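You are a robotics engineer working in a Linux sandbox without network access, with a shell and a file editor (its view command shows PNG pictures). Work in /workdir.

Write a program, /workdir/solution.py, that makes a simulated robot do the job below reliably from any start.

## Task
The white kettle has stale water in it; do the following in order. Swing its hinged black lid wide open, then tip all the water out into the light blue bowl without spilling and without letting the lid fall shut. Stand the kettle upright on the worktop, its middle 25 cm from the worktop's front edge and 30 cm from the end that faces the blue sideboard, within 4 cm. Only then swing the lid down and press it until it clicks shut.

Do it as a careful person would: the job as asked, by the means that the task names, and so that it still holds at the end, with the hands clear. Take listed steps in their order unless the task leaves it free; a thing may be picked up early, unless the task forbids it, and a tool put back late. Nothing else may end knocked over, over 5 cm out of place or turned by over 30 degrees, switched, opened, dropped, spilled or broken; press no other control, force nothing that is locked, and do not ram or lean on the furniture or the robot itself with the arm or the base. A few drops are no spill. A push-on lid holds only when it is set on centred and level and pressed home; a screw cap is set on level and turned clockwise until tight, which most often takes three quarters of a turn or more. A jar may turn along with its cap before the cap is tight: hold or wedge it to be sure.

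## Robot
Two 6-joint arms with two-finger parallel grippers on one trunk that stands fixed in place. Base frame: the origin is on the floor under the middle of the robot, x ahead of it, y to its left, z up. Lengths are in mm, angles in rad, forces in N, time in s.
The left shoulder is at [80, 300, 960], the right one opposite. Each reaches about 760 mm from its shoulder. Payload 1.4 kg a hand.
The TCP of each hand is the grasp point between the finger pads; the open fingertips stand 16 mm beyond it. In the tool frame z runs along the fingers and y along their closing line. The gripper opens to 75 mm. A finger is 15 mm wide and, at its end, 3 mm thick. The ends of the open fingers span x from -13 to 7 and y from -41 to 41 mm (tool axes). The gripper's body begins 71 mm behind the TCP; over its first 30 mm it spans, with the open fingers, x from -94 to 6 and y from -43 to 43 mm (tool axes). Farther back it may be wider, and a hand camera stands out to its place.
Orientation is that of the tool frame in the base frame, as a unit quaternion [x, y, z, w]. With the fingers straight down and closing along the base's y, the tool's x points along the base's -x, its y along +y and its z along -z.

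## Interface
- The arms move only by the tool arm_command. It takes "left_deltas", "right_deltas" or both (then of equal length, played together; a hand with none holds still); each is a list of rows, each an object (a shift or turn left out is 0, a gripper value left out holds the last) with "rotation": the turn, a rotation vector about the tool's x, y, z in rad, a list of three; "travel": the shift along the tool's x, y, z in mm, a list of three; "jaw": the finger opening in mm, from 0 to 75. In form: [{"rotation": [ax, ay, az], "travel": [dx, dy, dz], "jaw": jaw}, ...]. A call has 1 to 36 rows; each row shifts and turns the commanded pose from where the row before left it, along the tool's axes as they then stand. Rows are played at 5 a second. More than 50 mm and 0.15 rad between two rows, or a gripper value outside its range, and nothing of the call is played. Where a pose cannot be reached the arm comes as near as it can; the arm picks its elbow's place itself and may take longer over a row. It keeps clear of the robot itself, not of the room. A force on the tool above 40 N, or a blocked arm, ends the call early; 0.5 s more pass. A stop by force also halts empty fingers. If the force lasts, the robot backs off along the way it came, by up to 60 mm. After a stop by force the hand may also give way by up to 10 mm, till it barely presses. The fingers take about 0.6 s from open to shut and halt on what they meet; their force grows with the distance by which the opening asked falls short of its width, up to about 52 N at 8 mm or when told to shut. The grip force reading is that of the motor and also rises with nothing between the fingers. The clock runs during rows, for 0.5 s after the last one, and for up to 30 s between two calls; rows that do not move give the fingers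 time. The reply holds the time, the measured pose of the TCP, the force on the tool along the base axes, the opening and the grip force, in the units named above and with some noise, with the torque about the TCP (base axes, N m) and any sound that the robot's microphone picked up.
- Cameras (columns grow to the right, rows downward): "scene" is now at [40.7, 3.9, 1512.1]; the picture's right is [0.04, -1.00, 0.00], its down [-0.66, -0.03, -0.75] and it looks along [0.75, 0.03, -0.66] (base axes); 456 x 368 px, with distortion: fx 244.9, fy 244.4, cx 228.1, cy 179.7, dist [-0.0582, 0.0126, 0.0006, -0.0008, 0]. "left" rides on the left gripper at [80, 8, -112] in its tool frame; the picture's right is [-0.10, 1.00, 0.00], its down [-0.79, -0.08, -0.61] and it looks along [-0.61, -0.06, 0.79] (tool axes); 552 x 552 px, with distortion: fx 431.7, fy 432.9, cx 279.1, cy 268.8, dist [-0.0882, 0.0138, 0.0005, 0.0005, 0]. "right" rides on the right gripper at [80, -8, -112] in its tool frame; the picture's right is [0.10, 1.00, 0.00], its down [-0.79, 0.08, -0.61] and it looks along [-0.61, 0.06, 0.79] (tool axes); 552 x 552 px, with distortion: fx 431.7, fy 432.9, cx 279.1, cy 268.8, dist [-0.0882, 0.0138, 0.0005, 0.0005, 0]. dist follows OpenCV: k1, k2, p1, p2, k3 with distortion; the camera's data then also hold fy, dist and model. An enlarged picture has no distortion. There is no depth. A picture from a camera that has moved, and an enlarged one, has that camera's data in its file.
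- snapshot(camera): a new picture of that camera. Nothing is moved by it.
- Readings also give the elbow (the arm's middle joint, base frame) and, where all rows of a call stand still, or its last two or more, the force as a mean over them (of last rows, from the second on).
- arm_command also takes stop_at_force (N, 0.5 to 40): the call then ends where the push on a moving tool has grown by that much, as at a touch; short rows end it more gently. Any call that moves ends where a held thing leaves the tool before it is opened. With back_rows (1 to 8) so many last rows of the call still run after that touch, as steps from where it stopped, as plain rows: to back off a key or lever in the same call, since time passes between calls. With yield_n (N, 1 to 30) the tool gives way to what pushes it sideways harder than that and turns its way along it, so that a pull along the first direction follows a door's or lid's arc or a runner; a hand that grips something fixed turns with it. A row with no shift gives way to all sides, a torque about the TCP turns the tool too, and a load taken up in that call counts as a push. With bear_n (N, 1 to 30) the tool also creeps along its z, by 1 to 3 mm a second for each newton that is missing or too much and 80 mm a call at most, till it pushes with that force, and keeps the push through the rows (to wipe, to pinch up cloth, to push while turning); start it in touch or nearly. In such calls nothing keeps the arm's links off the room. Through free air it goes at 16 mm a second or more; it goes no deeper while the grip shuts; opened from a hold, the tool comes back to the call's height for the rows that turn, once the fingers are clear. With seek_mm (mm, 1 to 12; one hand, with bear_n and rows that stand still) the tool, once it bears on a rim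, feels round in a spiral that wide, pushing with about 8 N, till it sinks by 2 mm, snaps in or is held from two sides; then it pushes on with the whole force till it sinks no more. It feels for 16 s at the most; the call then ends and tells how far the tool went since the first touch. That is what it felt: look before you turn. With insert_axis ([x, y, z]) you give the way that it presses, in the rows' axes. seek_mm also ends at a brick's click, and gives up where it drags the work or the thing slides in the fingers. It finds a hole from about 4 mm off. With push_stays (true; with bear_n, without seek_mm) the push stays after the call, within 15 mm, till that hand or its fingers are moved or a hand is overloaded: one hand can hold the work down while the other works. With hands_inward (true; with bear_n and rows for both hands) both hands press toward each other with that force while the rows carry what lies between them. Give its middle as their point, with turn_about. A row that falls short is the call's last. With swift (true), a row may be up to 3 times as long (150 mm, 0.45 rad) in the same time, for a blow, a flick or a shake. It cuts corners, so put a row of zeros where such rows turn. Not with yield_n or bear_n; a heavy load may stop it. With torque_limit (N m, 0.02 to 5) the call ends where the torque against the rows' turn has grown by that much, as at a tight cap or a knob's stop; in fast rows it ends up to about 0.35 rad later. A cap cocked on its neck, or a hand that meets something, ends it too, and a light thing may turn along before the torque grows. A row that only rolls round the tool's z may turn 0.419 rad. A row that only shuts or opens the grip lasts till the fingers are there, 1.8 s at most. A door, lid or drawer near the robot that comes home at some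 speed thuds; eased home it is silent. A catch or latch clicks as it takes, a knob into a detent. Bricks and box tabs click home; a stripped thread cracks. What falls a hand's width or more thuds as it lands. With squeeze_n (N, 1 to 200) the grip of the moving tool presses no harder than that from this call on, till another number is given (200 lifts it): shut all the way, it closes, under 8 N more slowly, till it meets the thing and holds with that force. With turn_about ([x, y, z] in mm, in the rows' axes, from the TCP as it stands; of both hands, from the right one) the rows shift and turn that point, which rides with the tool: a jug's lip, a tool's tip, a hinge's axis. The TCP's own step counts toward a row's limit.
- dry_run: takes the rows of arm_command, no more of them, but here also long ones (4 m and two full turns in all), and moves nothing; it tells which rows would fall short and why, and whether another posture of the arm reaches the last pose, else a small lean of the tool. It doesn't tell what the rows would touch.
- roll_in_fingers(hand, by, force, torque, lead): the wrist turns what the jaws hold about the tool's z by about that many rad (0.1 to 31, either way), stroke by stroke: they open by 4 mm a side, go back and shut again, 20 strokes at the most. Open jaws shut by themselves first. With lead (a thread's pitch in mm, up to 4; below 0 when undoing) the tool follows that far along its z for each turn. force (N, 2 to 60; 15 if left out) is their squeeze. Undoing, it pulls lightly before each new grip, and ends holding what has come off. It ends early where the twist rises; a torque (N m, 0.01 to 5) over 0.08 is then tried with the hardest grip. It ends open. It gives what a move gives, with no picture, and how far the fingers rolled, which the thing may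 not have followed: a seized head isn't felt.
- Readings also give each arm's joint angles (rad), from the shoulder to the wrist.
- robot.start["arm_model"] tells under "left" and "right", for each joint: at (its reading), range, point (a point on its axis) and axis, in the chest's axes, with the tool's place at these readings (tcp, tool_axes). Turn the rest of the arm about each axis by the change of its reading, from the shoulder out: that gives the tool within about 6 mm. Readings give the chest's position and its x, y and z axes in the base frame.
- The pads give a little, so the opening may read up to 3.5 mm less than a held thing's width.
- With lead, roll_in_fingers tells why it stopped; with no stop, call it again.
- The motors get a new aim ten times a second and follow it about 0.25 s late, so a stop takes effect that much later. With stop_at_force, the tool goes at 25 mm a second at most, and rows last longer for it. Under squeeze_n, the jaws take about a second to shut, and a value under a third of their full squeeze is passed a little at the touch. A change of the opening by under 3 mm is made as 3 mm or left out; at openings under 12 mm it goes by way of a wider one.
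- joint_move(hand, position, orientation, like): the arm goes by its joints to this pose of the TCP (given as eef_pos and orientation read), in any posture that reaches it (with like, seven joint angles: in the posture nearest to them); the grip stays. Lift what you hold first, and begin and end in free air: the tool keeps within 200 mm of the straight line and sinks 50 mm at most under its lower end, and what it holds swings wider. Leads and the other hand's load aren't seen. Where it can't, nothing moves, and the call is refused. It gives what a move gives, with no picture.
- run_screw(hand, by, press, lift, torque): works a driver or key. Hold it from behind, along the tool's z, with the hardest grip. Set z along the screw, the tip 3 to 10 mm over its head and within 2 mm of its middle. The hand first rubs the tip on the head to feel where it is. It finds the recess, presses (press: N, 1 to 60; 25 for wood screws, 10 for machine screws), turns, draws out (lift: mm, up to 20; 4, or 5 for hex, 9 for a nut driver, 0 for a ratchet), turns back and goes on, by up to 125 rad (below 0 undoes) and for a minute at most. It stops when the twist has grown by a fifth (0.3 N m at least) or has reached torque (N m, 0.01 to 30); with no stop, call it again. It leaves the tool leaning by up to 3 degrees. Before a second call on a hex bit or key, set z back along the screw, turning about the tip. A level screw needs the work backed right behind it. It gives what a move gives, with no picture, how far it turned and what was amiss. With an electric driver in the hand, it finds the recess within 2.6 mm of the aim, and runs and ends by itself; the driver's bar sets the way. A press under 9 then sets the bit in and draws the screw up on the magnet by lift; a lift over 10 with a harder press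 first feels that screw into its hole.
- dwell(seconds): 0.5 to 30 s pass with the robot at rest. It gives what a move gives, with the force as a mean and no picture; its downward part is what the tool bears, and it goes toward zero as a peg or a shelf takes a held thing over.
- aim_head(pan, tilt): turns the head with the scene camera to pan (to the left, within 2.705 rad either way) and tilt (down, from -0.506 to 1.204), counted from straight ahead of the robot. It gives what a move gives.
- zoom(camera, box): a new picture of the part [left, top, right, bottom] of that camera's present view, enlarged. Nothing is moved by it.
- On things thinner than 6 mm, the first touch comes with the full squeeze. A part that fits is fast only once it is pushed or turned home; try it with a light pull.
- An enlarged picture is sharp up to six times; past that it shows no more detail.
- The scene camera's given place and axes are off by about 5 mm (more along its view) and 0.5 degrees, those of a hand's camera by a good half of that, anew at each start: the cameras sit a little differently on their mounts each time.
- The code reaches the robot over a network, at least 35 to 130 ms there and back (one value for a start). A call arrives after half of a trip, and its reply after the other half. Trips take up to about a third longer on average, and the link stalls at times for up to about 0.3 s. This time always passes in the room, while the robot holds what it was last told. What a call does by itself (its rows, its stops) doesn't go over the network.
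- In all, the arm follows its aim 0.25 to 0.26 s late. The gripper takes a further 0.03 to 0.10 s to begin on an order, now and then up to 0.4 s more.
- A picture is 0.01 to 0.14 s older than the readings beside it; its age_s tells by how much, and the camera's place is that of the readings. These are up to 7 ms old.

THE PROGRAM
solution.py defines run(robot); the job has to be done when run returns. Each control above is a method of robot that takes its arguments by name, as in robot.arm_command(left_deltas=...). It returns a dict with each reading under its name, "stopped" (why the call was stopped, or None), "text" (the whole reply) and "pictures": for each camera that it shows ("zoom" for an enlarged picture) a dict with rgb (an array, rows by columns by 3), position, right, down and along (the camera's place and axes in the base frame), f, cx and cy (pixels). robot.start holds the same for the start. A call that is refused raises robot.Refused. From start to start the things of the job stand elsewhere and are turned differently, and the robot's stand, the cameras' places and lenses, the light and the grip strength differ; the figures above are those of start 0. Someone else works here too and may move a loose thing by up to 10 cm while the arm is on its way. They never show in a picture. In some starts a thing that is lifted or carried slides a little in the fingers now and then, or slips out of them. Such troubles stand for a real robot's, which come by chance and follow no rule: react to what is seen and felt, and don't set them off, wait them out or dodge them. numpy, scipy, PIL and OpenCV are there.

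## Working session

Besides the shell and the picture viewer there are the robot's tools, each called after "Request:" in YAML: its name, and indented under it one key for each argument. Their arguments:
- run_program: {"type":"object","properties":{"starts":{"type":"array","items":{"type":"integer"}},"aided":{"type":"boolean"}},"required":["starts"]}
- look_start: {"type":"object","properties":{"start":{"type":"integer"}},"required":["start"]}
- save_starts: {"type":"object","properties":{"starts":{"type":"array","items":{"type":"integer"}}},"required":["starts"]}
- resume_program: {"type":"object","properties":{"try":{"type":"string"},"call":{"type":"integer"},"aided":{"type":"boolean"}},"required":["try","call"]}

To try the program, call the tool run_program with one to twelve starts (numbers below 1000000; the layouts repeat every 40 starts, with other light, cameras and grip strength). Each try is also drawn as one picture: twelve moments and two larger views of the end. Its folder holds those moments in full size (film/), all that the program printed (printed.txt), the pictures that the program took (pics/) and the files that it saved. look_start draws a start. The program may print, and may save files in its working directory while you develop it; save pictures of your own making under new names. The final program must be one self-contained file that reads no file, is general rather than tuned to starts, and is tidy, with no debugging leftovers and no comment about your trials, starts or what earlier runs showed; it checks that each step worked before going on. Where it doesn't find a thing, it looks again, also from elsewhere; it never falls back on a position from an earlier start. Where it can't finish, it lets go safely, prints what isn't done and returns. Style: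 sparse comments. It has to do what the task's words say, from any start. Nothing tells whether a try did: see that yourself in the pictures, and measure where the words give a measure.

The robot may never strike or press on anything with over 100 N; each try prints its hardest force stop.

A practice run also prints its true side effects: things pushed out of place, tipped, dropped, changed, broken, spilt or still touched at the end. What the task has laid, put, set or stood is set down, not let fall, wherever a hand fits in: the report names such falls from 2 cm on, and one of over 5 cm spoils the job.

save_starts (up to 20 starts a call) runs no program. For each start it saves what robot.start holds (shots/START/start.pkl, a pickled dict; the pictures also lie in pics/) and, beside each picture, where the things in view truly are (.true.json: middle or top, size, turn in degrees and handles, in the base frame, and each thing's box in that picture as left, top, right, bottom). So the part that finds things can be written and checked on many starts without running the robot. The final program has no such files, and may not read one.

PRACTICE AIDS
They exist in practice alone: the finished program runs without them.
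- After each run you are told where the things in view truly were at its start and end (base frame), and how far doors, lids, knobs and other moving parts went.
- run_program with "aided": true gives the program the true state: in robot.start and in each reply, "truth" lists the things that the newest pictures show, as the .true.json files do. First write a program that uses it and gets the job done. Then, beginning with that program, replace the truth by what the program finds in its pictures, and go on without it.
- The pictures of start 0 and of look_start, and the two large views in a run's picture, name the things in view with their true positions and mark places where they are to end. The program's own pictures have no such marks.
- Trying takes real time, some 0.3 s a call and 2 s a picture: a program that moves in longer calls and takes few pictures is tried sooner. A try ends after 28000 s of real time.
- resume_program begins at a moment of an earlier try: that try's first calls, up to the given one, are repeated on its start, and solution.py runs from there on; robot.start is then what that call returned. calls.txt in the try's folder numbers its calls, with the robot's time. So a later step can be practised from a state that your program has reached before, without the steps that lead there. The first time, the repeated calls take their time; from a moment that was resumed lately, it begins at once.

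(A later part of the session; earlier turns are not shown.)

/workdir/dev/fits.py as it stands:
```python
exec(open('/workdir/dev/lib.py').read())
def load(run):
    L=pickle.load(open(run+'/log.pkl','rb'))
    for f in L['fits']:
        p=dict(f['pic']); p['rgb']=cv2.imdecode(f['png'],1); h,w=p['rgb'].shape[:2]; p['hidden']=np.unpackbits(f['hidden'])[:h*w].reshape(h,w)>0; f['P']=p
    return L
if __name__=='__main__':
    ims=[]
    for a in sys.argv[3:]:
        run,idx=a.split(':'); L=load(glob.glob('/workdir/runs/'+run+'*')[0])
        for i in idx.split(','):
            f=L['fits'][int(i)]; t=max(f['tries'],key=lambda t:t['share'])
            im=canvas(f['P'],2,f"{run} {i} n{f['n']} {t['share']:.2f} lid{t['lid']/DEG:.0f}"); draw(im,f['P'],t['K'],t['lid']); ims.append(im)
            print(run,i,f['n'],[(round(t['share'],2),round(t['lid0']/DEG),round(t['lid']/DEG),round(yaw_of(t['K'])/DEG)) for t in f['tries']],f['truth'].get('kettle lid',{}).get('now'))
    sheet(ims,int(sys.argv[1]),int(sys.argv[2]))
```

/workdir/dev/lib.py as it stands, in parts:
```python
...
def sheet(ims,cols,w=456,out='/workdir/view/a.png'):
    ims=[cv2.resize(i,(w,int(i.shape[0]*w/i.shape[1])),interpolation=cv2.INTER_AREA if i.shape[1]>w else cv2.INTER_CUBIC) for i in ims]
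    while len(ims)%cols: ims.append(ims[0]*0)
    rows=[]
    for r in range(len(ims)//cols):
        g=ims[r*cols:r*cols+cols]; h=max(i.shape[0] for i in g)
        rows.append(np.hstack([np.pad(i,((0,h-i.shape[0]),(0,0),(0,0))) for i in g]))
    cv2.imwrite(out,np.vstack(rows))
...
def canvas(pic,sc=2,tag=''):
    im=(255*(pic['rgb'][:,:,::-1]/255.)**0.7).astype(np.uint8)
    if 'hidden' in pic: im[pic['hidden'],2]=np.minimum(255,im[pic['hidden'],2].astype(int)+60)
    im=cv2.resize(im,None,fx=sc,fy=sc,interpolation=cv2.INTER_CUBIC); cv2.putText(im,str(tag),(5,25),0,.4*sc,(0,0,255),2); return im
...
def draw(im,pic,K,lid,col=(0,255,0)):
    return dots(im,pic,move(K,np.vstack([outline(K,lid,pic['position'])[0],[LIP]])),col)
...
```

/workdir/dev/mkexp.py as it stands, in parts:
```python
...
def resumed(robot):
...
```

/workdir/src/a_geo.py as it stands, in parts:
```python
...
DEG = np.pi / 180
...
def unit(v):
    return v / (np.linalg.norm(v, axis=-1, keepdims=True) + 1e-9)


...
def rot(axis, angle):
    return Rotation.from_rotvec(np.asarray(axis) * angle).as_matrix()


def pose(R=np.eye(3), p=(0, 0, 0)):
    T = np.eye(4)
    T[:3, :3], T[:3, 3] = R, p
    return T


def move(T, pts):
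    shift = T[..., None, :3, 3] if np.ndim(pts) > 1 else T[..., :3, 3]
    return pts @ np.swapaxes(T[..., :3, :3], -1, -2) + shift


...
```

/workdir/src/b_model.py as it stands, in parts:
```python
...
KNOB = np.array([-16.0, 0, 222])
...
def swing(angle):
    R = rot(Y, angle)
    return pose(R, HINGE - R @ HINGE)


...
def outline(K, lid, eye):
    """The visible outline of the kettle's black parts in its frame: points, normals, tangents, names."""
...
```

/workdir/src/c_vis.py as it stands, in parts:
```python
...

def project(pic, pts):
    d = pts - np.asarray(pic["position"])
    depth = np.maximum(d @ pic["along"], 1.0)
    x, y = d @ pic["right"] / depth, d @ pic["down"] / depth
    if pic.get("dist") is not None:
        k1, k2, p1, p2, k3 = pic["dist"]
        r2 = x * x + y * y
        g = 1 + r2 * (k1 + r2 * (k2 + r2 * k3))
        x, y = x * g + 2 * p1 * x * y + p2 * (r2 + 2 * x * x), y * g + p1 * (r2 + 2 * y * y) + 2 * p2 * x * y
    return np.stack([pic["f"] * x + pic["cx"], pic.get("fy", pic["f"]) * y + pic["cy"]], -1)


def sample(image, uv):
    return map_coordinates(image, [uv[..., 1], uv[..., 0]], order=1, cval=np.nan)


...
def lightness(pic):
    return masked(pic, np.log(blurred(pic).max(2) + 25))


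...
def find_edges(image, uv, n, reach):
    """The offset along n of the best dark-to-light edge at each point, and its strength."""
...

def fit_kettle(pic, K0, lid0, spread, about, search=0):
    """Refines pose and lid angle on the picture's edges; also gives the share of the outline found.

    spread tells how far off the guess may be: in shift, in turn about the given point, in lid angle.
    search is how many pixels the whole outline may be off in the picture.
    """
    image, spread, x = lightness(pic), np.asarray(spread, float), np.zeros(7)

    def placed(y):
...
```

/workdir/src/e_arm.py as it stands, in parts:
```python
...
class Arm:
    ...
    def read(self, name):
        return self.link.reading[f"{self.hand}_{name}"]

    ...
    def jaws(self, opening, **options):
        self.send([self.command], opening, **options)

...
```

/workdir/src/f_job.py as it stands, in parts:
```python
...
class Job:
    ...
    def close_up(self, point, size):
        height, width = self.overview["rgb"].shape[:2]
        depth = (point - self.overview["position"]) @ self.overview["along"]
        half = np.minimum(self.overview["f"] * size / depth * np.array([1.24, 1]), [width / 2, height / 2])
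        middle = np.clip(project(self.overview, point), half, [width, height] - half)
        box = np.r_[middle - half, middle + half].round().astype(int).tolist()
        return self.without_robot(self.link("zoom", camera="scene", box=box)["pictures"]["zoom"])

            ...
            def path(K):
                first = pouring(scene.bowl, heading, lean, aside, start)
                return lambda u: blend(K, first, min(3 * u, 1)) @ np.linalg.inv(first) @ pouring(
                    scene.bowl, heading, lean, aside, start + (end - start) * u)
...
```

```bash
cd /workdir && python3 dev/fits.py 3 600 021_start7:1,2,3 021_start0:6,7,8
```

```text
021_start7 1 12 [(np.float64(0.51), 0, 0, -74)] -0.0
021_start7 2 14 [(np.float64(0.47), 0, 0, -74)] -0.0
021_start7 3 27 [(np.float64(0.68), 82, 83, -73), (np.float64(0.71), 0, -5, -73), (np.float64(0.69), 41, 4, -73), (np.float64(0.47), 0, 0, -2), (np.float64(0.77), 0, -3, -73)] 82.0
021_start0 6 40 [(np.float64(0.8), 0, 2, -90), (np.float64(0.54), 0, 3, 33), (np.float64(0.57), 0, 1, 16), (np.float64(0.52), 0, 1, 3), (np.float64(0.8), 41, 3, -89)] -0.0
021_start0 7 42 [(np.float64(0.73), 2, 2, -92)] -0.0
021_start0 8 44 [(np.float64(0.66), 2, 2, -92)] -0.0
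```

View /workdir/view/a.png

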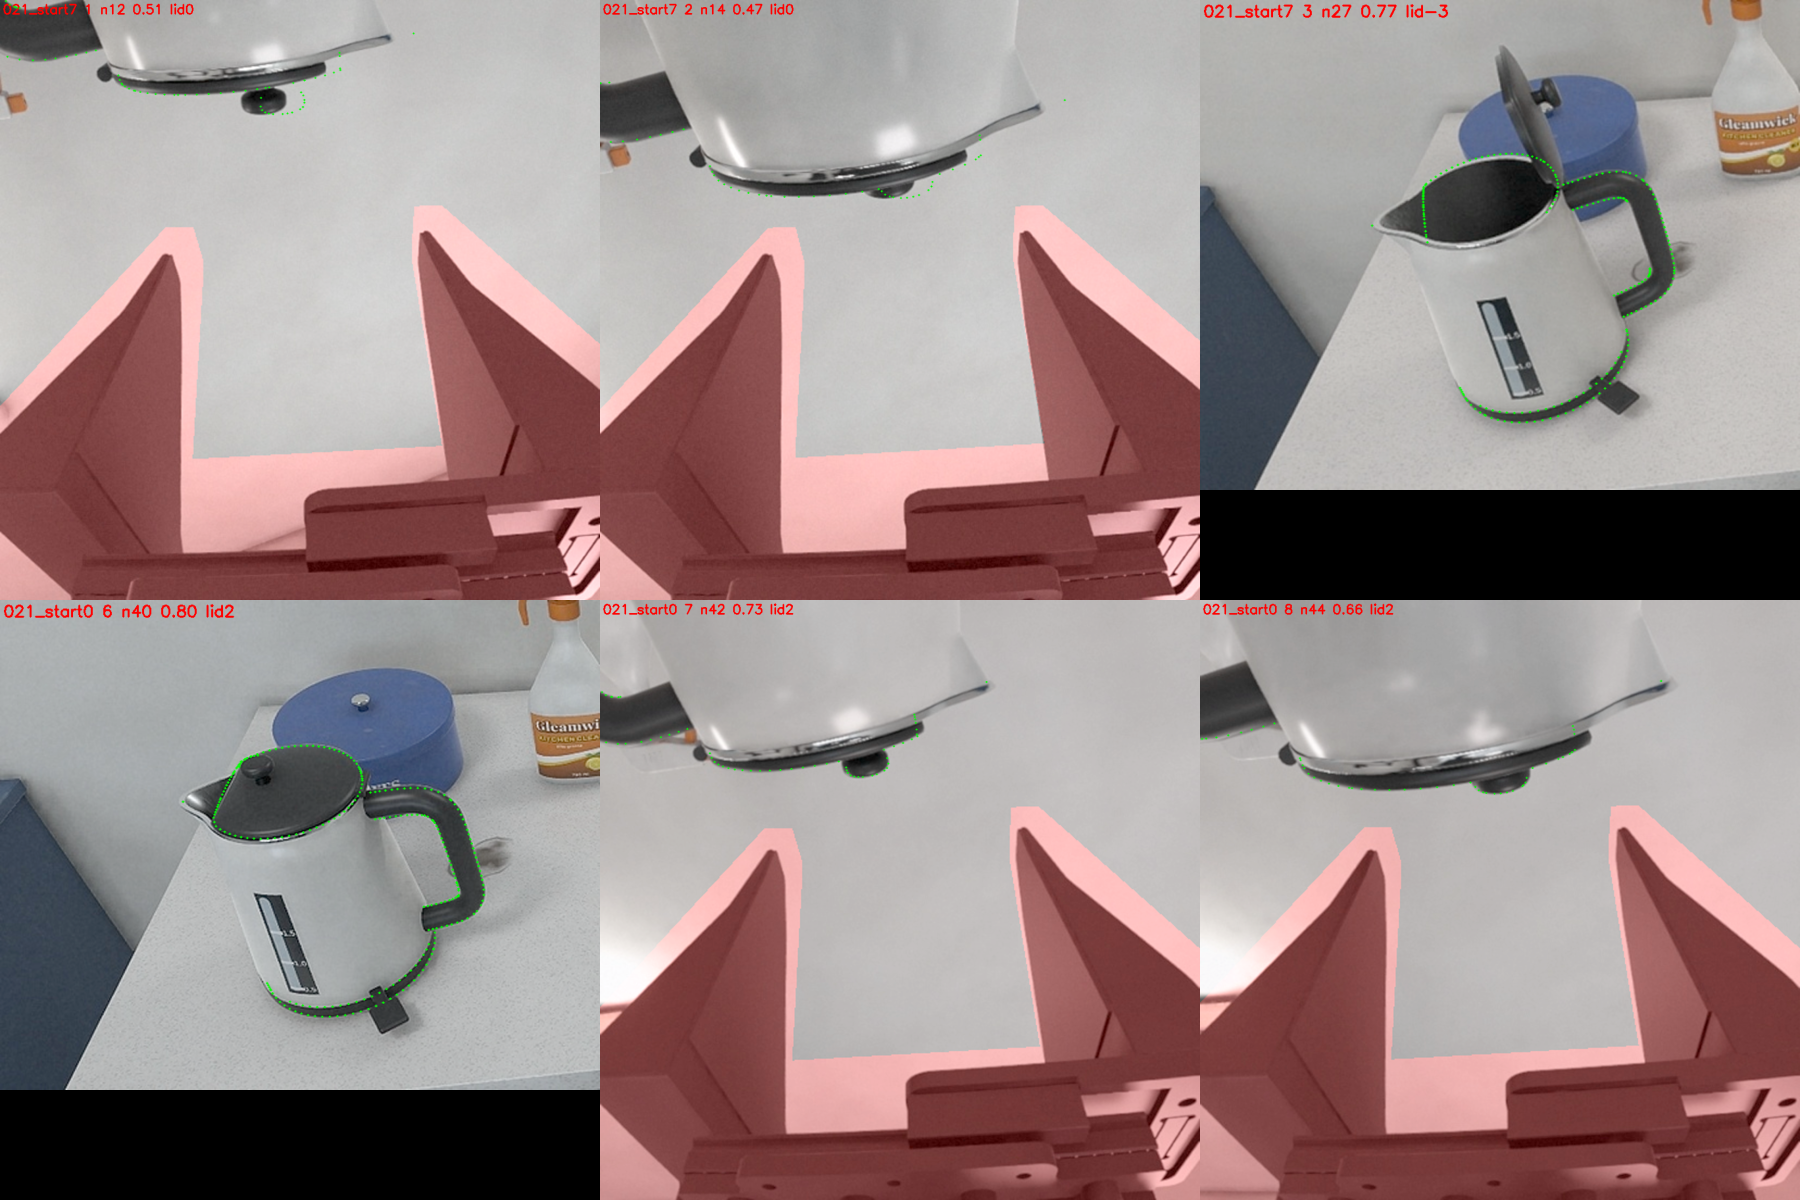

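```bash
cd /workdir && cat > dev/exp15.py <<'E'
def run(robot):
    job=resumed(robot); arm=job.arms['left']
    job.link('snapshot',camera='left')
    job.close_up(np.array([587,256,1135.]),90)
    arm.jaws(26); job.link('snapshot',camera='left')
    job.close_up(np.array([587,256,1135.]),90)
    print(arm.pose, arm.link.reading['left_joint angles'])
E
python3 dev/mkexp.py runs/021_start0 46 dev/exp15.py
```

```text
(no output)
```

Request:
resume_program:
  try: "021_start0"
  call: 46
  aided: true

```text
start 0: the program ran to its end; ended at 90 s after 6 calls; force stops 0; side effects: none; picture: runs/023_start0/film.png
truly, at the start (base frame, mm): kettle lid middle [585.0, 285.0, 1109.0], turned to -0.0 degrees (shut 0.0, open 82.0); kettle middle [613.0, 288.0, 1008.0], turned 7.0 degrees; bowl middle [549.0, -199.0, 951.0], turned 17.0 degrees; left sink counter worktop top [738.0, 73.0, 910.0], turned -90.0 degrees; kettle switch middle [648.0, 195.0, 932.0], turned to -0.0 degrees (shut 0.0, open 14.0); sink counter cupboard door middle [477.0, 128.0, 515.0], turned to 0.0 degrees (shut 0.0, open 94.0)
truly, at the end (base frame, mm): kettle lid middle [587.0, 240.0, 1109.0], turned to -0.0 degrees (shut 0.0, open 82.0); kettle middle [586.0, 212.0, 1008.0], turned -91.0 degrees; bowl middle [549.0, -199.0, 951.0], turned 17.0 degrees; left sink counter worktop top [738.0, 73.0, 910.0], turned -90.0 degrees; kettle switch middle [490.0, 190.0, 932.0], turned to 0.0 degrees (shut 0.0, open 14.0); spray bottle trigger middle [849.0, 57.0, 1135.0], turned to -0.0 degrees (shut 0.0, open 20.0); lid middle [878.0, 260.0, 998.0], turned -90.0 degrees; biscuit tin middle [878.0, 260.0, 952.0], turned -90.0 degrees; spray bottle middle [849.0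, 21.0, 1045.0], turned -90.0 degrees
truly, parts that move: kettle lid turns from 0 (shut) to 82 (open) degrees: -0 at the start, -0 to 0.7 on the way, -0 at the end; kettle switch turns from 0 (shut) to 14 (open) degrees: -0 at the start, -0 to -0 on the way, 0 at the end; sink counter cupboard door turns from 0 (shut) to 94 (open) degrees: 0 at the start, 0 to 0 on the way, 0 at the end; spray bottle trigger turns from 0 (shut) to 20 (open) degrees: -0 at the start, -0 to -0 on the way, -0 at the end
   #50 t89 l 1r p[ 584  253 1157] e[0 2 3][ 0 -1  0] ld0.00 lag3 F[-4  0  0] w25.7
[[   0.02    0.04    1.    584.2 ]
 [   0.      1.     -0.04  252.9 ]
 [  -1.      0.      0.02 1156.9 ]
 [   0.      0.      0.      1.  ]] [0.115, 0.056, 0.0, 1.859, -0.36, 1.651, -0.003]
```

```bash
cd /workdir && python3 -c "
exec(open('dev/fits.py').read().split('if __name')[0])
g=lambda i:(255*(i/255.)**0.6).astype(np.uint8)
d=sorted(glob.glob('runs/023*'))[0]
fs=sorted(glob.glob(d+'/pics/*_left.png'))[-1:]+sorted(glob.glob(d+'/pics/*_zoom.png'))[-1:]
ims=[g(cv2.imread(f)) for f in fs]
L=load('runs/021_start0')
for i in (7,8):
    f=L['fits'][i]; t=f['tries'][0]; im=canvas(f['P'],3); draw(im,f['P'],t['K'],t['lid']); ims.append(im[100:700,0:1400])
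    print(move(t['K']@swing(t['lid']),KNOB), f['P']['position'], move(np.linalg.inv(t['K']),np.array(f['P']['position'])), t['K'][:3,2])
sheet(ims,2,w=900)
"
```

```text
[ 587.307  249.808 1154.311] [ 349.3  279.4 1069. ] [ -39.151 -242.047  150.046] [-0.037  0.043  0.998]
[ 587.67   251.277 1153.128] [ 404.2  266.2 1074.5] [ -26.832 -186.992  154.564] [-0.04   0.043  0.998]
```

View /workdir/view/a.png

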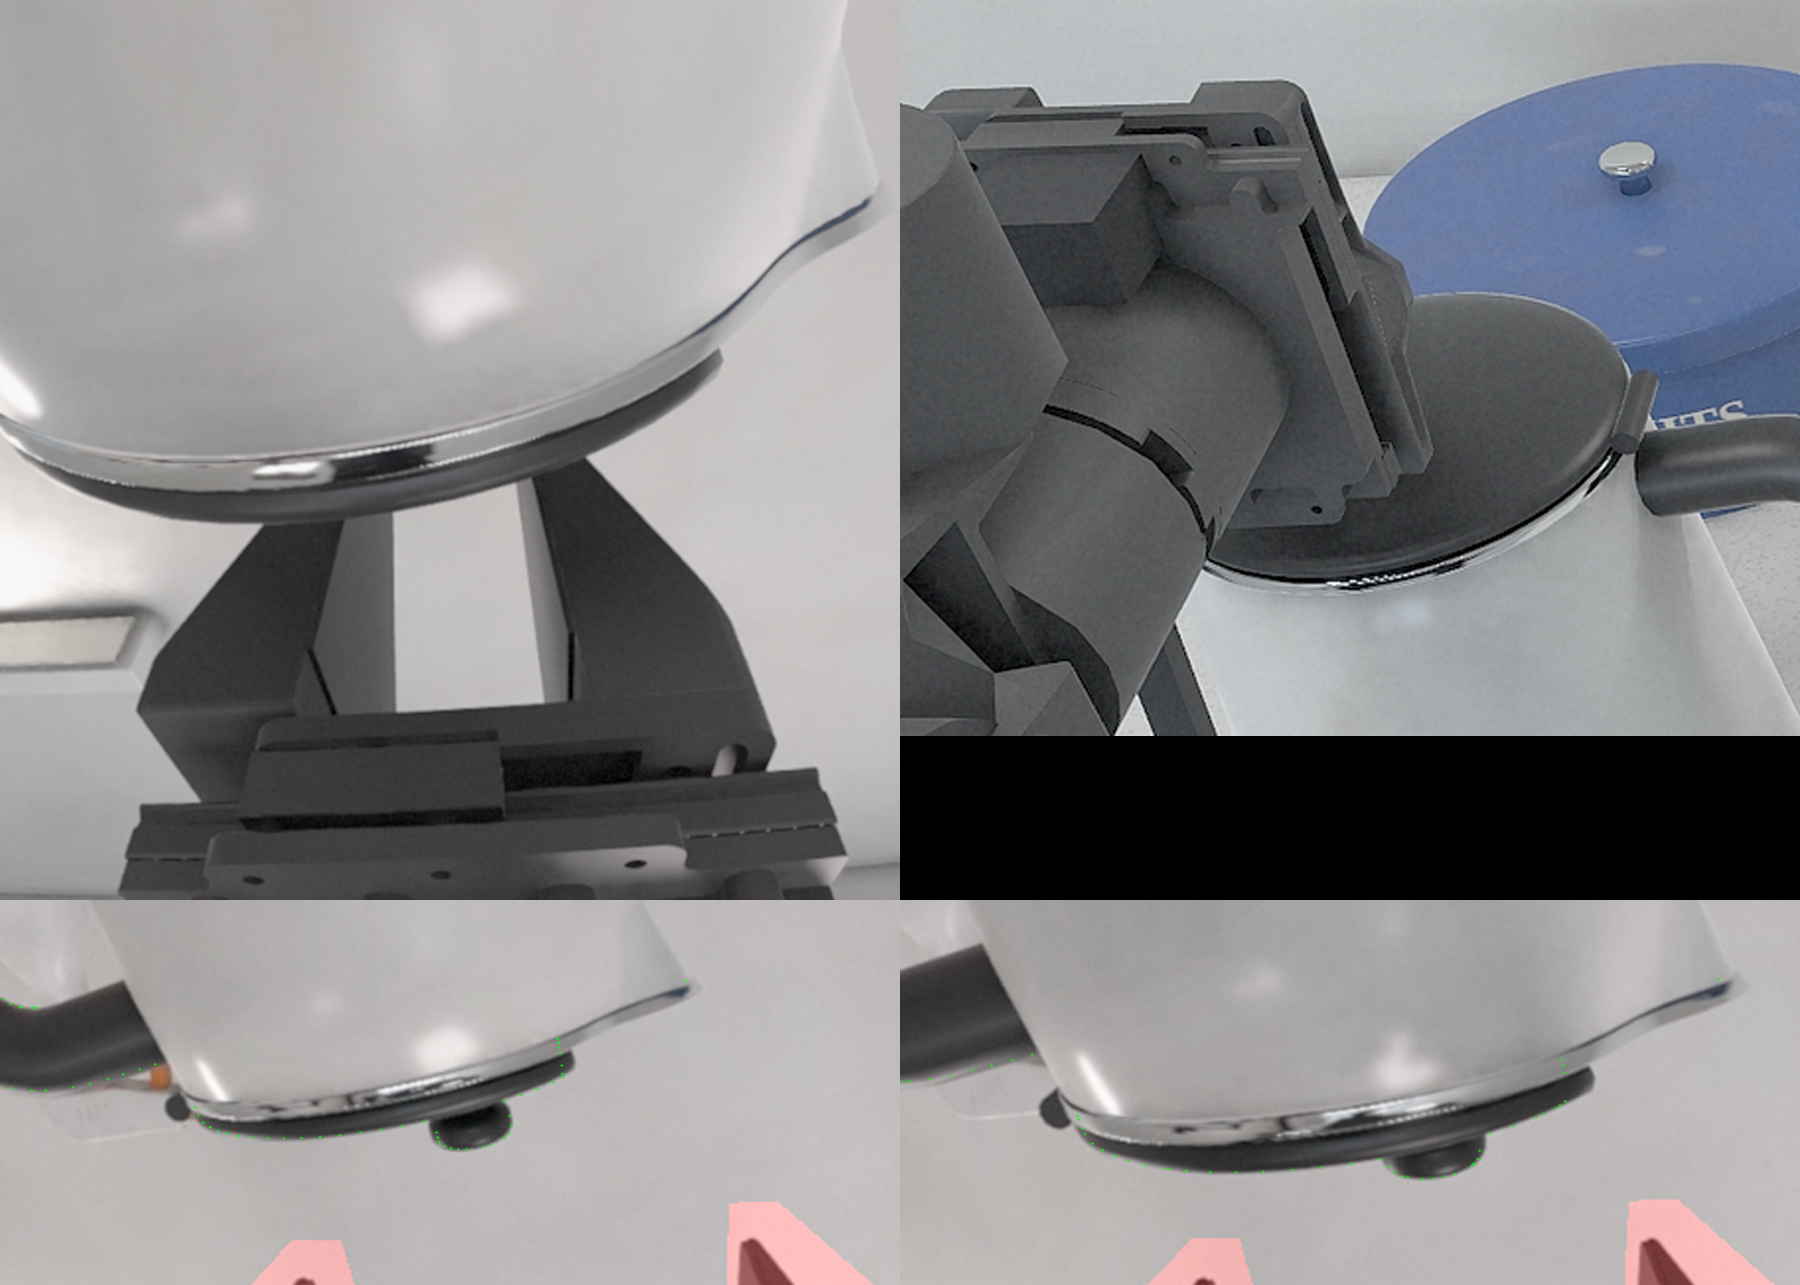

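```bash
cd /workdir && cat > /tmp/h1.py <<'E'
exec(open('/workdir/dev/fits.py').read().split('if __name')[0])
import time
runs=[r for r in sorted(glob.glob('runs/0*')) if os.path.exists(r+'/log.pkl')]
S=[]
for r in runs:
    L=load(r); seen=[]
    for i,f in enumerate(L['fits']):
        t=f['tries'][0]
        key=(t['search'],tuple(np.round(np.array(f['P']['position'])/4)),tuple(np.round(t['K0'][:3,3]/4)),round(t['lid0']),f['truth'].get('kettle lid',{}).get('now'))
        if key in seen: continue
        seen.append(key); f.pop('png'); f['run']=r[5:]; f['i']=i; S.append(f)
pickle.dump(S,open('/tmp/set.pkl','wb'))
for f in S:
    t=f['tries'][0]
    if t['search'] in (51,12,0): print(f['run'],f['i'],t['search'],round(t['lid0']/DEG),f['truth'].get('kettle lid',{}).get('now'),round(max(x['share'] for x in f['tries']),2), move(np.linalg.inv(t['K']),np.array(f['P']['position'])).round())
E
python3 /tmp/h1.py
```

```text
Traceback (most recent call last):
  File "/tmp/h1.py", line 6, in <module>
    L=load(r); seen=[]
  File "<string>", line 4, in load
TypeError: list indices must be integers or slices, not str
```

```bash
cd /workdir && sed -i "s/runs=\[r for r in sorted(glob.glob('runs\/0\*')) if/runs=[r for r in sorted(glob.glob('runs\/0*')) if int(r[5:8])>=16 and/" /tmp/h1.py && cp /tmp/h1.py dev/mkset.py && python3 dev/mkset.py
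```

```text
016_start21 0 0 0 -0.0 0.84 [ 288. -458.  601.]
016_start21 1 51 0 -0.0 0.75 [ -22. -246.  160.]
016_start21 2 12 0 -0.0 0.61 [ -24. -185.  146.]
016_start21 3 0 0 82.0 0.85 [ 284. -462.  601.]
016_start21 4 51 82 82.0 0.67 [ 207. -211.   77.]
016_start21 5 12 82 82.0 0.57 [ 187. -156.   68.]
016_start21 21 0 0 -0.0 0.83 [ 205. -615.  601.]
016_start21 22 51 0 -0.0 0.64 [  21. -245.  151.]
016_start21 23 12 0 -0.0 0.63 [  15. -182.  145.]
016_start21 25 51 0 -0.0 0.64 [  24. -245.  155.]
016_start21 26 12 0 -0.0 0.58 [  16. -182.  150.]
016_start21 28 51 0 -0.0 0.75 [ -25. -250.  154.]
016_start21 29 12 0 -0.0 0.65 [ -21. -185.  149.]
016_start21 31 51 0 -0.0 0.68 [ -28. -250.  156.]
016_start21 36 0 0 -0.0 0.83 [ 217. -613.  602.]
016_start21 37 51 0 -0.0 0.76 [ -26. -250.  154.]
016_start21 38 12 0 -0.0 0.67 [ -21. -185.  149.]
016_start21 41 12 0 -0.0 0.66 [ -21. -184.  149.]
016_start21 43 51 0 -0.0 0.75 [ -27. -250.  154.]
021_start0 0 0 0 -0.0 0.66 [-591. -210.  602.]
021_start0 1 51 1 -0.0 0.55 [-214. -143.  180.]
021_start0 2 12 1 -0.0 0.49 [-165. -117.  174.]
021_start0 3 0 0 -0.0 0.79 [ 204. -586.  601.]
021_start0 4 51 3 -0.0 0.65 [-191. -182.  186.]
021_start0 5 12 3 -0.0 0.49 [-146. -144.  178.]
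021_start0 6 0 0 -0.0 0.8 [ 260. -555.  601.]
021_start0 7 51 2 -0.0 0.73 [ -39. -242.  150.]
021_start0 8 12 2 -0.0 0.66 [ -27. -187.  155.]
021_start0 10 51 2 -0.0 0.73 [ -39. -241.  149.]
021_start0 11 12 2 -0.0 0.67 [ -26. -187.  153.]
021_start0 13 51 2 -0.0 0.75 [ -38. -242.  150.]
021_start0 14 12 2 -0.0 0.66 [ -26. -186.  153.]
021_start0 16 51 2 -0.0 0.71 [ -38. -241.  150.]
021_start0 17 12 2 -0.0 0.65 [ -25. -184.  152.]
021_start0 20 12 2 -0.0 0.65 [ -25. -187.  152.]
021_start0 22 51 2 -0.0 0.74 [ -38. -242.  149.]
021_start13 0 0 0 -0.0 0.85 [541. 256. 603.]
021_start13 1 51 0 -0.0 0.58 [ 133. -189.  154.]
021_start13 2 12 0 -0.0 0.54 [  96. -148.  155.]
021_start13 3 0 0 -0.0 0.82 [ 381. -473.  603.]
021_start13 4 51 0 -0.0 0.65 [ -26. -251.  153.]
021_start13 5 12 0 -0.0 0.54 [ -27. -185.  150.]
021_start13 6 0 82 81.9 0.85 [ 384. -479.  603.]
021_start13 7 51 82 81.9 0.59 [ 204. -208.   69.]
021_start13 8 12 82 81.9 0.57 [ 187. -156.   70.]
021_start63 0 0 0 -0.0 0.8 [  64. -530.  603.]
021_start63 1 51 0 -0.0 0.57 [ -31. -238.  154.]
021_start63 2 12 0 -0.0 0.49 [ -24. -186.  151.]
021_start63 3 0 82 82.0 0.77 [  75. -530.  603.]
021_start63 4 51 0 82.0 0.19 [ -27. -241.  153.]
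021_start63 16 51 0 82.0 0.19 [ -28. -241.  154.]
021_start7 0 0 0 -0.0 0.8 [  74. -590.  601.]
021_start7 1 51 0 -0.0 0.51 [ -27. -243.  158.]
021_start7 2 12 0 -0.0 0.47 [ -24. -188.  148.]
021_start7 3 0 82 82.0 0.77 [  77. -589.  601.]
021_start7 4 51 0 82.0 0.37 [ -25. -249.  166.]
021_start7 14 51 0 82.0 0.36 [ -25. -248.  166.]
022_start13 0 0 82 81.9 0.85 [ 384. -479.  604.]
022_start13 1 51 82 81.9 0.76 [ 250. -194.   71.]
022_start13 2 12 82 81.9 0.64 [ 218. -149.   64.]
```

```bash
cd /workdir && python3 - <<'E'
import re
s=open('src/c_vis.py').read()
old=s[s.index("def fit_kettle"):]
new='''def match_outline(image, uv, n, search):
    """Offsets that shift, turn and scale an outline in the picture onto dark-to-light edges."""
    rarity = ((n @ n.T > 0.95).sum(1) + 3.0) ** -0.6
    g = np.arange(-search, search + 1, 3.0)
    shifts, spokes = np.stack(np.meshgrid(g, g), -1).reshape(-1, 1, 2), uv - uv.mean(0)
    best = (-np.inf, 0 * uv)
    for turn, scale in itertools.product(np.linspace(-1, 1, 5) * search / 600, np.linspace(-1, 1, 3) * search / 1200):
        offsets = shifts + turn * spokes[:, ::-1] * [1, -1] + scale * spokes
        rise = sample(image, uv + offsets + 3 * n) - sample(image, uv + offsets - 3 * n)
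        scores = np.clip(np.nan_to_num(rise), -0.6, 0.6) @ rarity
        best = max(best, (scores.max(), offsets[np.argmax(scores)]), key=lambda match: match[0])
    return best[1]


def fit_kettle(pic, K0, lid0, spread, about, search=0):
    """Refines pose and lid angle on the picture's edges; also gives the share of the outline found,
    in all and of the lid alone.

    spread tells how far off the guess may be: in shift, in turn about the given point, in lid angle.
    search is how many pixels the whole outline may be off in the picture.
    """
    image, spread, x = lightness(pic), np.asarray(spread, float), np.zeros(7)

    def placed(y):
        R = rot(y[3:6] * spread[3:6], 1)
        return pose(R, about - R @ about + y[:3] * spread[:3]) @ K0, lid0 + y[6] * spread[6]

    for reach in (12, 8, 5, 3, 3):
        K, lid = placed(x)
        pts, normals, tangents, names = outline(K, lid, pic["position"])
        uv = project(pic, move(K, pts))
        n = unit((project(pic, move(K, pts + tangents)) - uv)[:, ::-1] * [1, -1])
        n *= np.sign(((project(pic, move(K, pts + normals)) - uv) * n).sum(1, keepdims=True))
        offsets = match_outline(image, uv, n, search) if search and reach == 12 else 0 * uv
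        d, strength = find_edges(image, uv + offsets, n, reach)
        target, weight = uv + offsets + n * d[:, None], np.clip((strength - 0.12) / 0.3, 0, 1)
        hinged = np.isin(names, ("lid", "knob"))

        def misses(y):
            T, angle = placed(y)
            return ((project(pic, move(T, np.where(hinged[:, None], move(swing(angle - lid), pts), pts))) - target) * n).sum(1)

        for i in range(6):
            r = misses(x)
            J = np.column_stack([(misses(x + e * 1e-3) - r) / 1e-3 for e in np.eye(7)])
            w = weight / (1 + (r / (reach / 4 + (abs(offsets).max() + reach) / 4 ** i)) ** 2) ** 2 / 9
            x = x - np.linalg.solve(J.T @ (J * w[:, None]) + np.eye(7), J.T @ (w * r) + x)
    found, seen = (abs(misses(x)) < 2) & (weight > 0.3), np.isfinite(sample(image, uv))
    return Fit(*placed(x), found.sum() / (seen.sum() + 10), found[hinged].sum() / (seen[hinged].sum() + 10))


'''
s=s.replace(old,new)
s=s.replace("def project(pic, pts):",'Fit = namedtuple("Fit", "kettle lid share lid_share")\n\n\ndef project(pic, pts):',1)
open('src/c_vis.py','w').write(s)
s=open('src/a_geo.py').read().replace("import time\n","import time\nfrom collections import namedtuple\n",1); open('src/a_geo.py','w').write(s)
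E
cat > /tmp/h2.py <<'E'
exec(open('/workdir/dev/lib.py').read())
S=pickle.load(open('/tmp/set.pkl','rb')); ims=[]; prev=None
for f in S:
    t=f['tries'][0]
    if t['search'] not in (51,12): continue
    tl=f['truth']['kettle lid']['now']
    if abs(t['lid0']/DEG-tl)>20: continue
    t0=time.time()
    K0=t['K0'] if t['search']==51 or prev is None or prev[0]!=(f['run'],f['i']-1) else prev[1]
    F=fit_kettle(f['P'],K0,round(tl)*DEG,t['spread'],t['about'],t['search']); prev=((f['run'],f['i']),F.kettle)
    kn=lambda K,l: move(K@swing(l),KNOB)
    print(f['run'],f['i'],t['search'],f"old {t['share']:.2f} new {F.share:.2f} lid {F.lid_share:.2f}",'knob new-old',(kn(F.kettle,F.lid)-kn(t['K'],t['lid'])).round(1),'moved',(kn(F.kettle,F.lid)-kn(K0,F.lid)).round(1),f'{time.time()-t0:.1f}s')
    if (f['run'],f['i']) in [('021_start7',1),('021_start7',2),('021_start0',7),('021_start0',8),('021_start0',2),('021_start0',5),('021_start63',2),('021_start13',2),('021_start13',5),('016_start21',2)]:
        im=canvas(f['P'],3,f"{f['run']} {f['i']}"); draw(im,f['P'],F.kettle,F.lid); ims.append(im[:750])
sheet(ims,2,w=900)
E
python3 /tmp/h2.py
```

```text
016_start21 1 51 old 0.75 new 0.75 lid 0.70 knob new-old [ 0.1 -0.1  0. ] moved [  4.2  -2.1 -10.2] 0.4s
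016_start21 2 12 old 0.61 new 0.61 lid 0.64 knob new-old [ 0.1 -0.   0. ] moved [-1.  -0.1  1.9] 0.1s
016_start21 4 51 old 0.67 new 0.67 lid 0.52 knob new-old [ 0. -0. -0.] moved [  8.6  -1.2 -16.9] 0.4s
016_start21 5 12 old 0.57 new 0.57 lid 0.40 knob new-old [0. 0. 0.] moved [ 0.6 -3.4  0.4] 0.2s
016_start21 22 51 old 0.64 new 0.63 lid 0.56 knob new-old [ 0. -0.  0.] moved [ 4.7 -2.7 -8.2] 0.3s
016_start21 23 12 old 0.63 new 0.63 lid 0.60 knob new-old [ 0. -0.  0.] moved [-0.2  1.5  2.1] 0.1s
016_start21 25 51 old 0.64 new 0.64 lid 0.57 knob new-old [ 0. -0. -0.] moved [ 4.9 -2.2 -8.6] 0.3s
016_start21 26 12 old 0.58 new 0.58 lid 0.57 knob new-old [0.1 0.1 0.1] moved [-0.6  0.7  1.9] 0.1s
016_start21 28 51 old 0.75 new 0.74 lid 0.66 knob new-old [-0.1  0.  -0.1] moved [ 4.5 -3.2 -9.9] 0.3s
016_start21 29 12 old 0.65 new 0.65 lid 0.68 knob new-old [-0. -0. -0.] moved [0.2 0.9 2.4] 0.1s
016_start21 31 51 old 0.68 new 0.68 lid 0.60 knob new-old [0.1 0.  0. ] moved [ 5.1 -3.3 -9.6] 0.3s
016_start21 37 51 old 0.76 new 0.78 lid 0.70 knob new-old [-0.2 -0.1 -0.1] moved [ 5.1 -3.7 -9.8] 0.3s
016_start21 38 12 old 0.67 new 0.64 lid 0.67 knob new-old [-0.1 -0.  -0.1] moved [0.2 1.  2.3] 0.1s
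016_start21 41 12 old 0.66 new 0.70 lid 0.67 knob new-old [0. 0. 0.] moved [-0.1  0.4  2.1] 0.1s
016_start21 43 51 old 0.75 new 0.75 lid 0.67 knob new-old [-0.  0. -0.] moved [ 5.1 -3.3 -9.8] 0.5s
021_start0 1 51 old 0.55 new 0.53 lid 0.53 knob new-old [0.8 0.7 0.4] moved [  7.2 -12.9   5.4] 0.5s
021_start0 2 12 old 0.49 new 0.54 lid 0.54 knob new-old [0.5 0.5 0.5] moved [-2.7  1.9  3.5] 0.2s
021_start0 4 51 old 0.65 new 0.67 lid 0.62 knob new-old [ 0.2 -0.1  0.3] moved [-12.8 -17.3  14.2] 0.3s
021_start0 5 12 old 0.49 new 0.57 lid 0.51 knob new-old [ 0.3 -0.2  0.1] moved [ 0.9  0.5 -0.1] 0.1s
021_start0 7 51 old 0.73 new 0.72 lid 0.65 knob new-old [-1.1  0.6 -0.3] moved [ -6.1 -19.7  21.9] 0.3s
021_start0 8 12 old 0.66 new 0.70 lid 0.65 knob new-old [-0.5  0.6 -0.2] moved [ 0.9  1.4 -1. ] 0.1s
021_start0 10 51 old 0.73 new 0.74 lid 0.68 knob new-old [-0.6  1.1 -0.2] moved [ -6.  -19.8  22.1] 0.3s
021_start0 11 12 old 0.67 new 0.70 lid 0.67 knob new-old [-0.6  1.  -0.2] moved [ 1.2  3.2 -1.2] 0.1s
021_start0 13 51 old 0.75 new 0.75 lid 0.67 knob new-old [-0.5  0.5 -0. ] moved [ -6.1 -19.9  21.7] 0.3s
021_start0 14 12 old 0.66 new 0.71 lid 0.69 knob new-old [0.1 0.6 0.2] moved [ 1.1  2.1 -1.1] 0.1s
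021_start0 16 51 old 0.71 new 0.76 lid 0.71 knob new-old [-0.5  0.4 -0.2] moved [ -5.6 -19.9  21.9] 0.4s
021_start0 17 12 old 0.65 new 0.67 lid 0.64 knob new-old [-0.3  0.5 -0.1] moved [ 0.8  2.1 -1. ] 0.1s
021_start0 20 12 old 0.65 new 0.65 lid 0.62 knob new-old [-0.9  1.2 -0.6] moved [-0.5  3.3  0.9] 0.1s
021_start0 22 51 old 0.74 new 0.73 lid 0.67 knob new-old [-0.5  0.4 -0. ] moved [ -6.2 -20.2  22. ] 0.3s
021_start13 1 51 old 0.58 new 0.58 lid 0.69 knob new-old [-0.1  0.1 -0.1] moved [ 4.9  4.8 -2.6] 0.3s
021_start13 2 12 old 0.54 new 0.54 lid 0.60 knob new-old [-0.1  0.1 -0. ] moved [-1.3 -1.  -0.1] 0.1s
021_start13 4 51 old 0.65 new 0.65 lid 0.55 knob new-old [-0.  0. -0.] moved [9.3 1.4 1.6] 0.3s
021_start13 5 12 old 0.54 new 0.54 lid 0.53 knob new-old [ 0. -0.  0.] moved [-0.6 -1.6  0.9] 0.1s
021_start13 7 51 old 0.59 new 0.58 lid 0.37 knob new-old [-0.   0.1  0.1] moved [-5.   5.2  7.5] 0.4s
021_start13 8 12 old 0.57 new 0.58 lid 0.26 knob new-old [-0.   0.1  0. ] moved [-0.4 -0.3 -0.5] 0.1s
021_start63 1 51 old 0.57 new 0.61 lid 0.64 knob new-old [8.3 2.9 2.9] moved [  8.8 -12.1  -0.2] 0.3s
021_start63 2 12 old 0.49 new 0.52 lid 0.61 knob new-old [7.8 2.2 3.6] moved [ 0.1  1.8 -1.1] 0.1s
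021_start7 1 51 old 0.51 new 0.52 lid 0.43 knob new-old [ 0.9 -1.   0.4] moved [  2.7  -9.2 -17.9] 0.3s
021_start7 2 12 old 0.47 new 0.48 lid 0.40 knob new-old [ 1.  -0.4  0.6] moved [1.3 1.7 0.6] 0.1s
022_start13 1 51 old 0.76 new 0.74 lid 0.56 knob new-old [ 0.3  0.2 -0. ] moved [-7.2  8.2  9.2] 0.4s
022_start13 2 12 old 0.64 new 0.61 lid 0.23 knob new-old [ 1.   1.6 -0.1] moved [ 1.3 -0.4 -0.7] 0.1s
```

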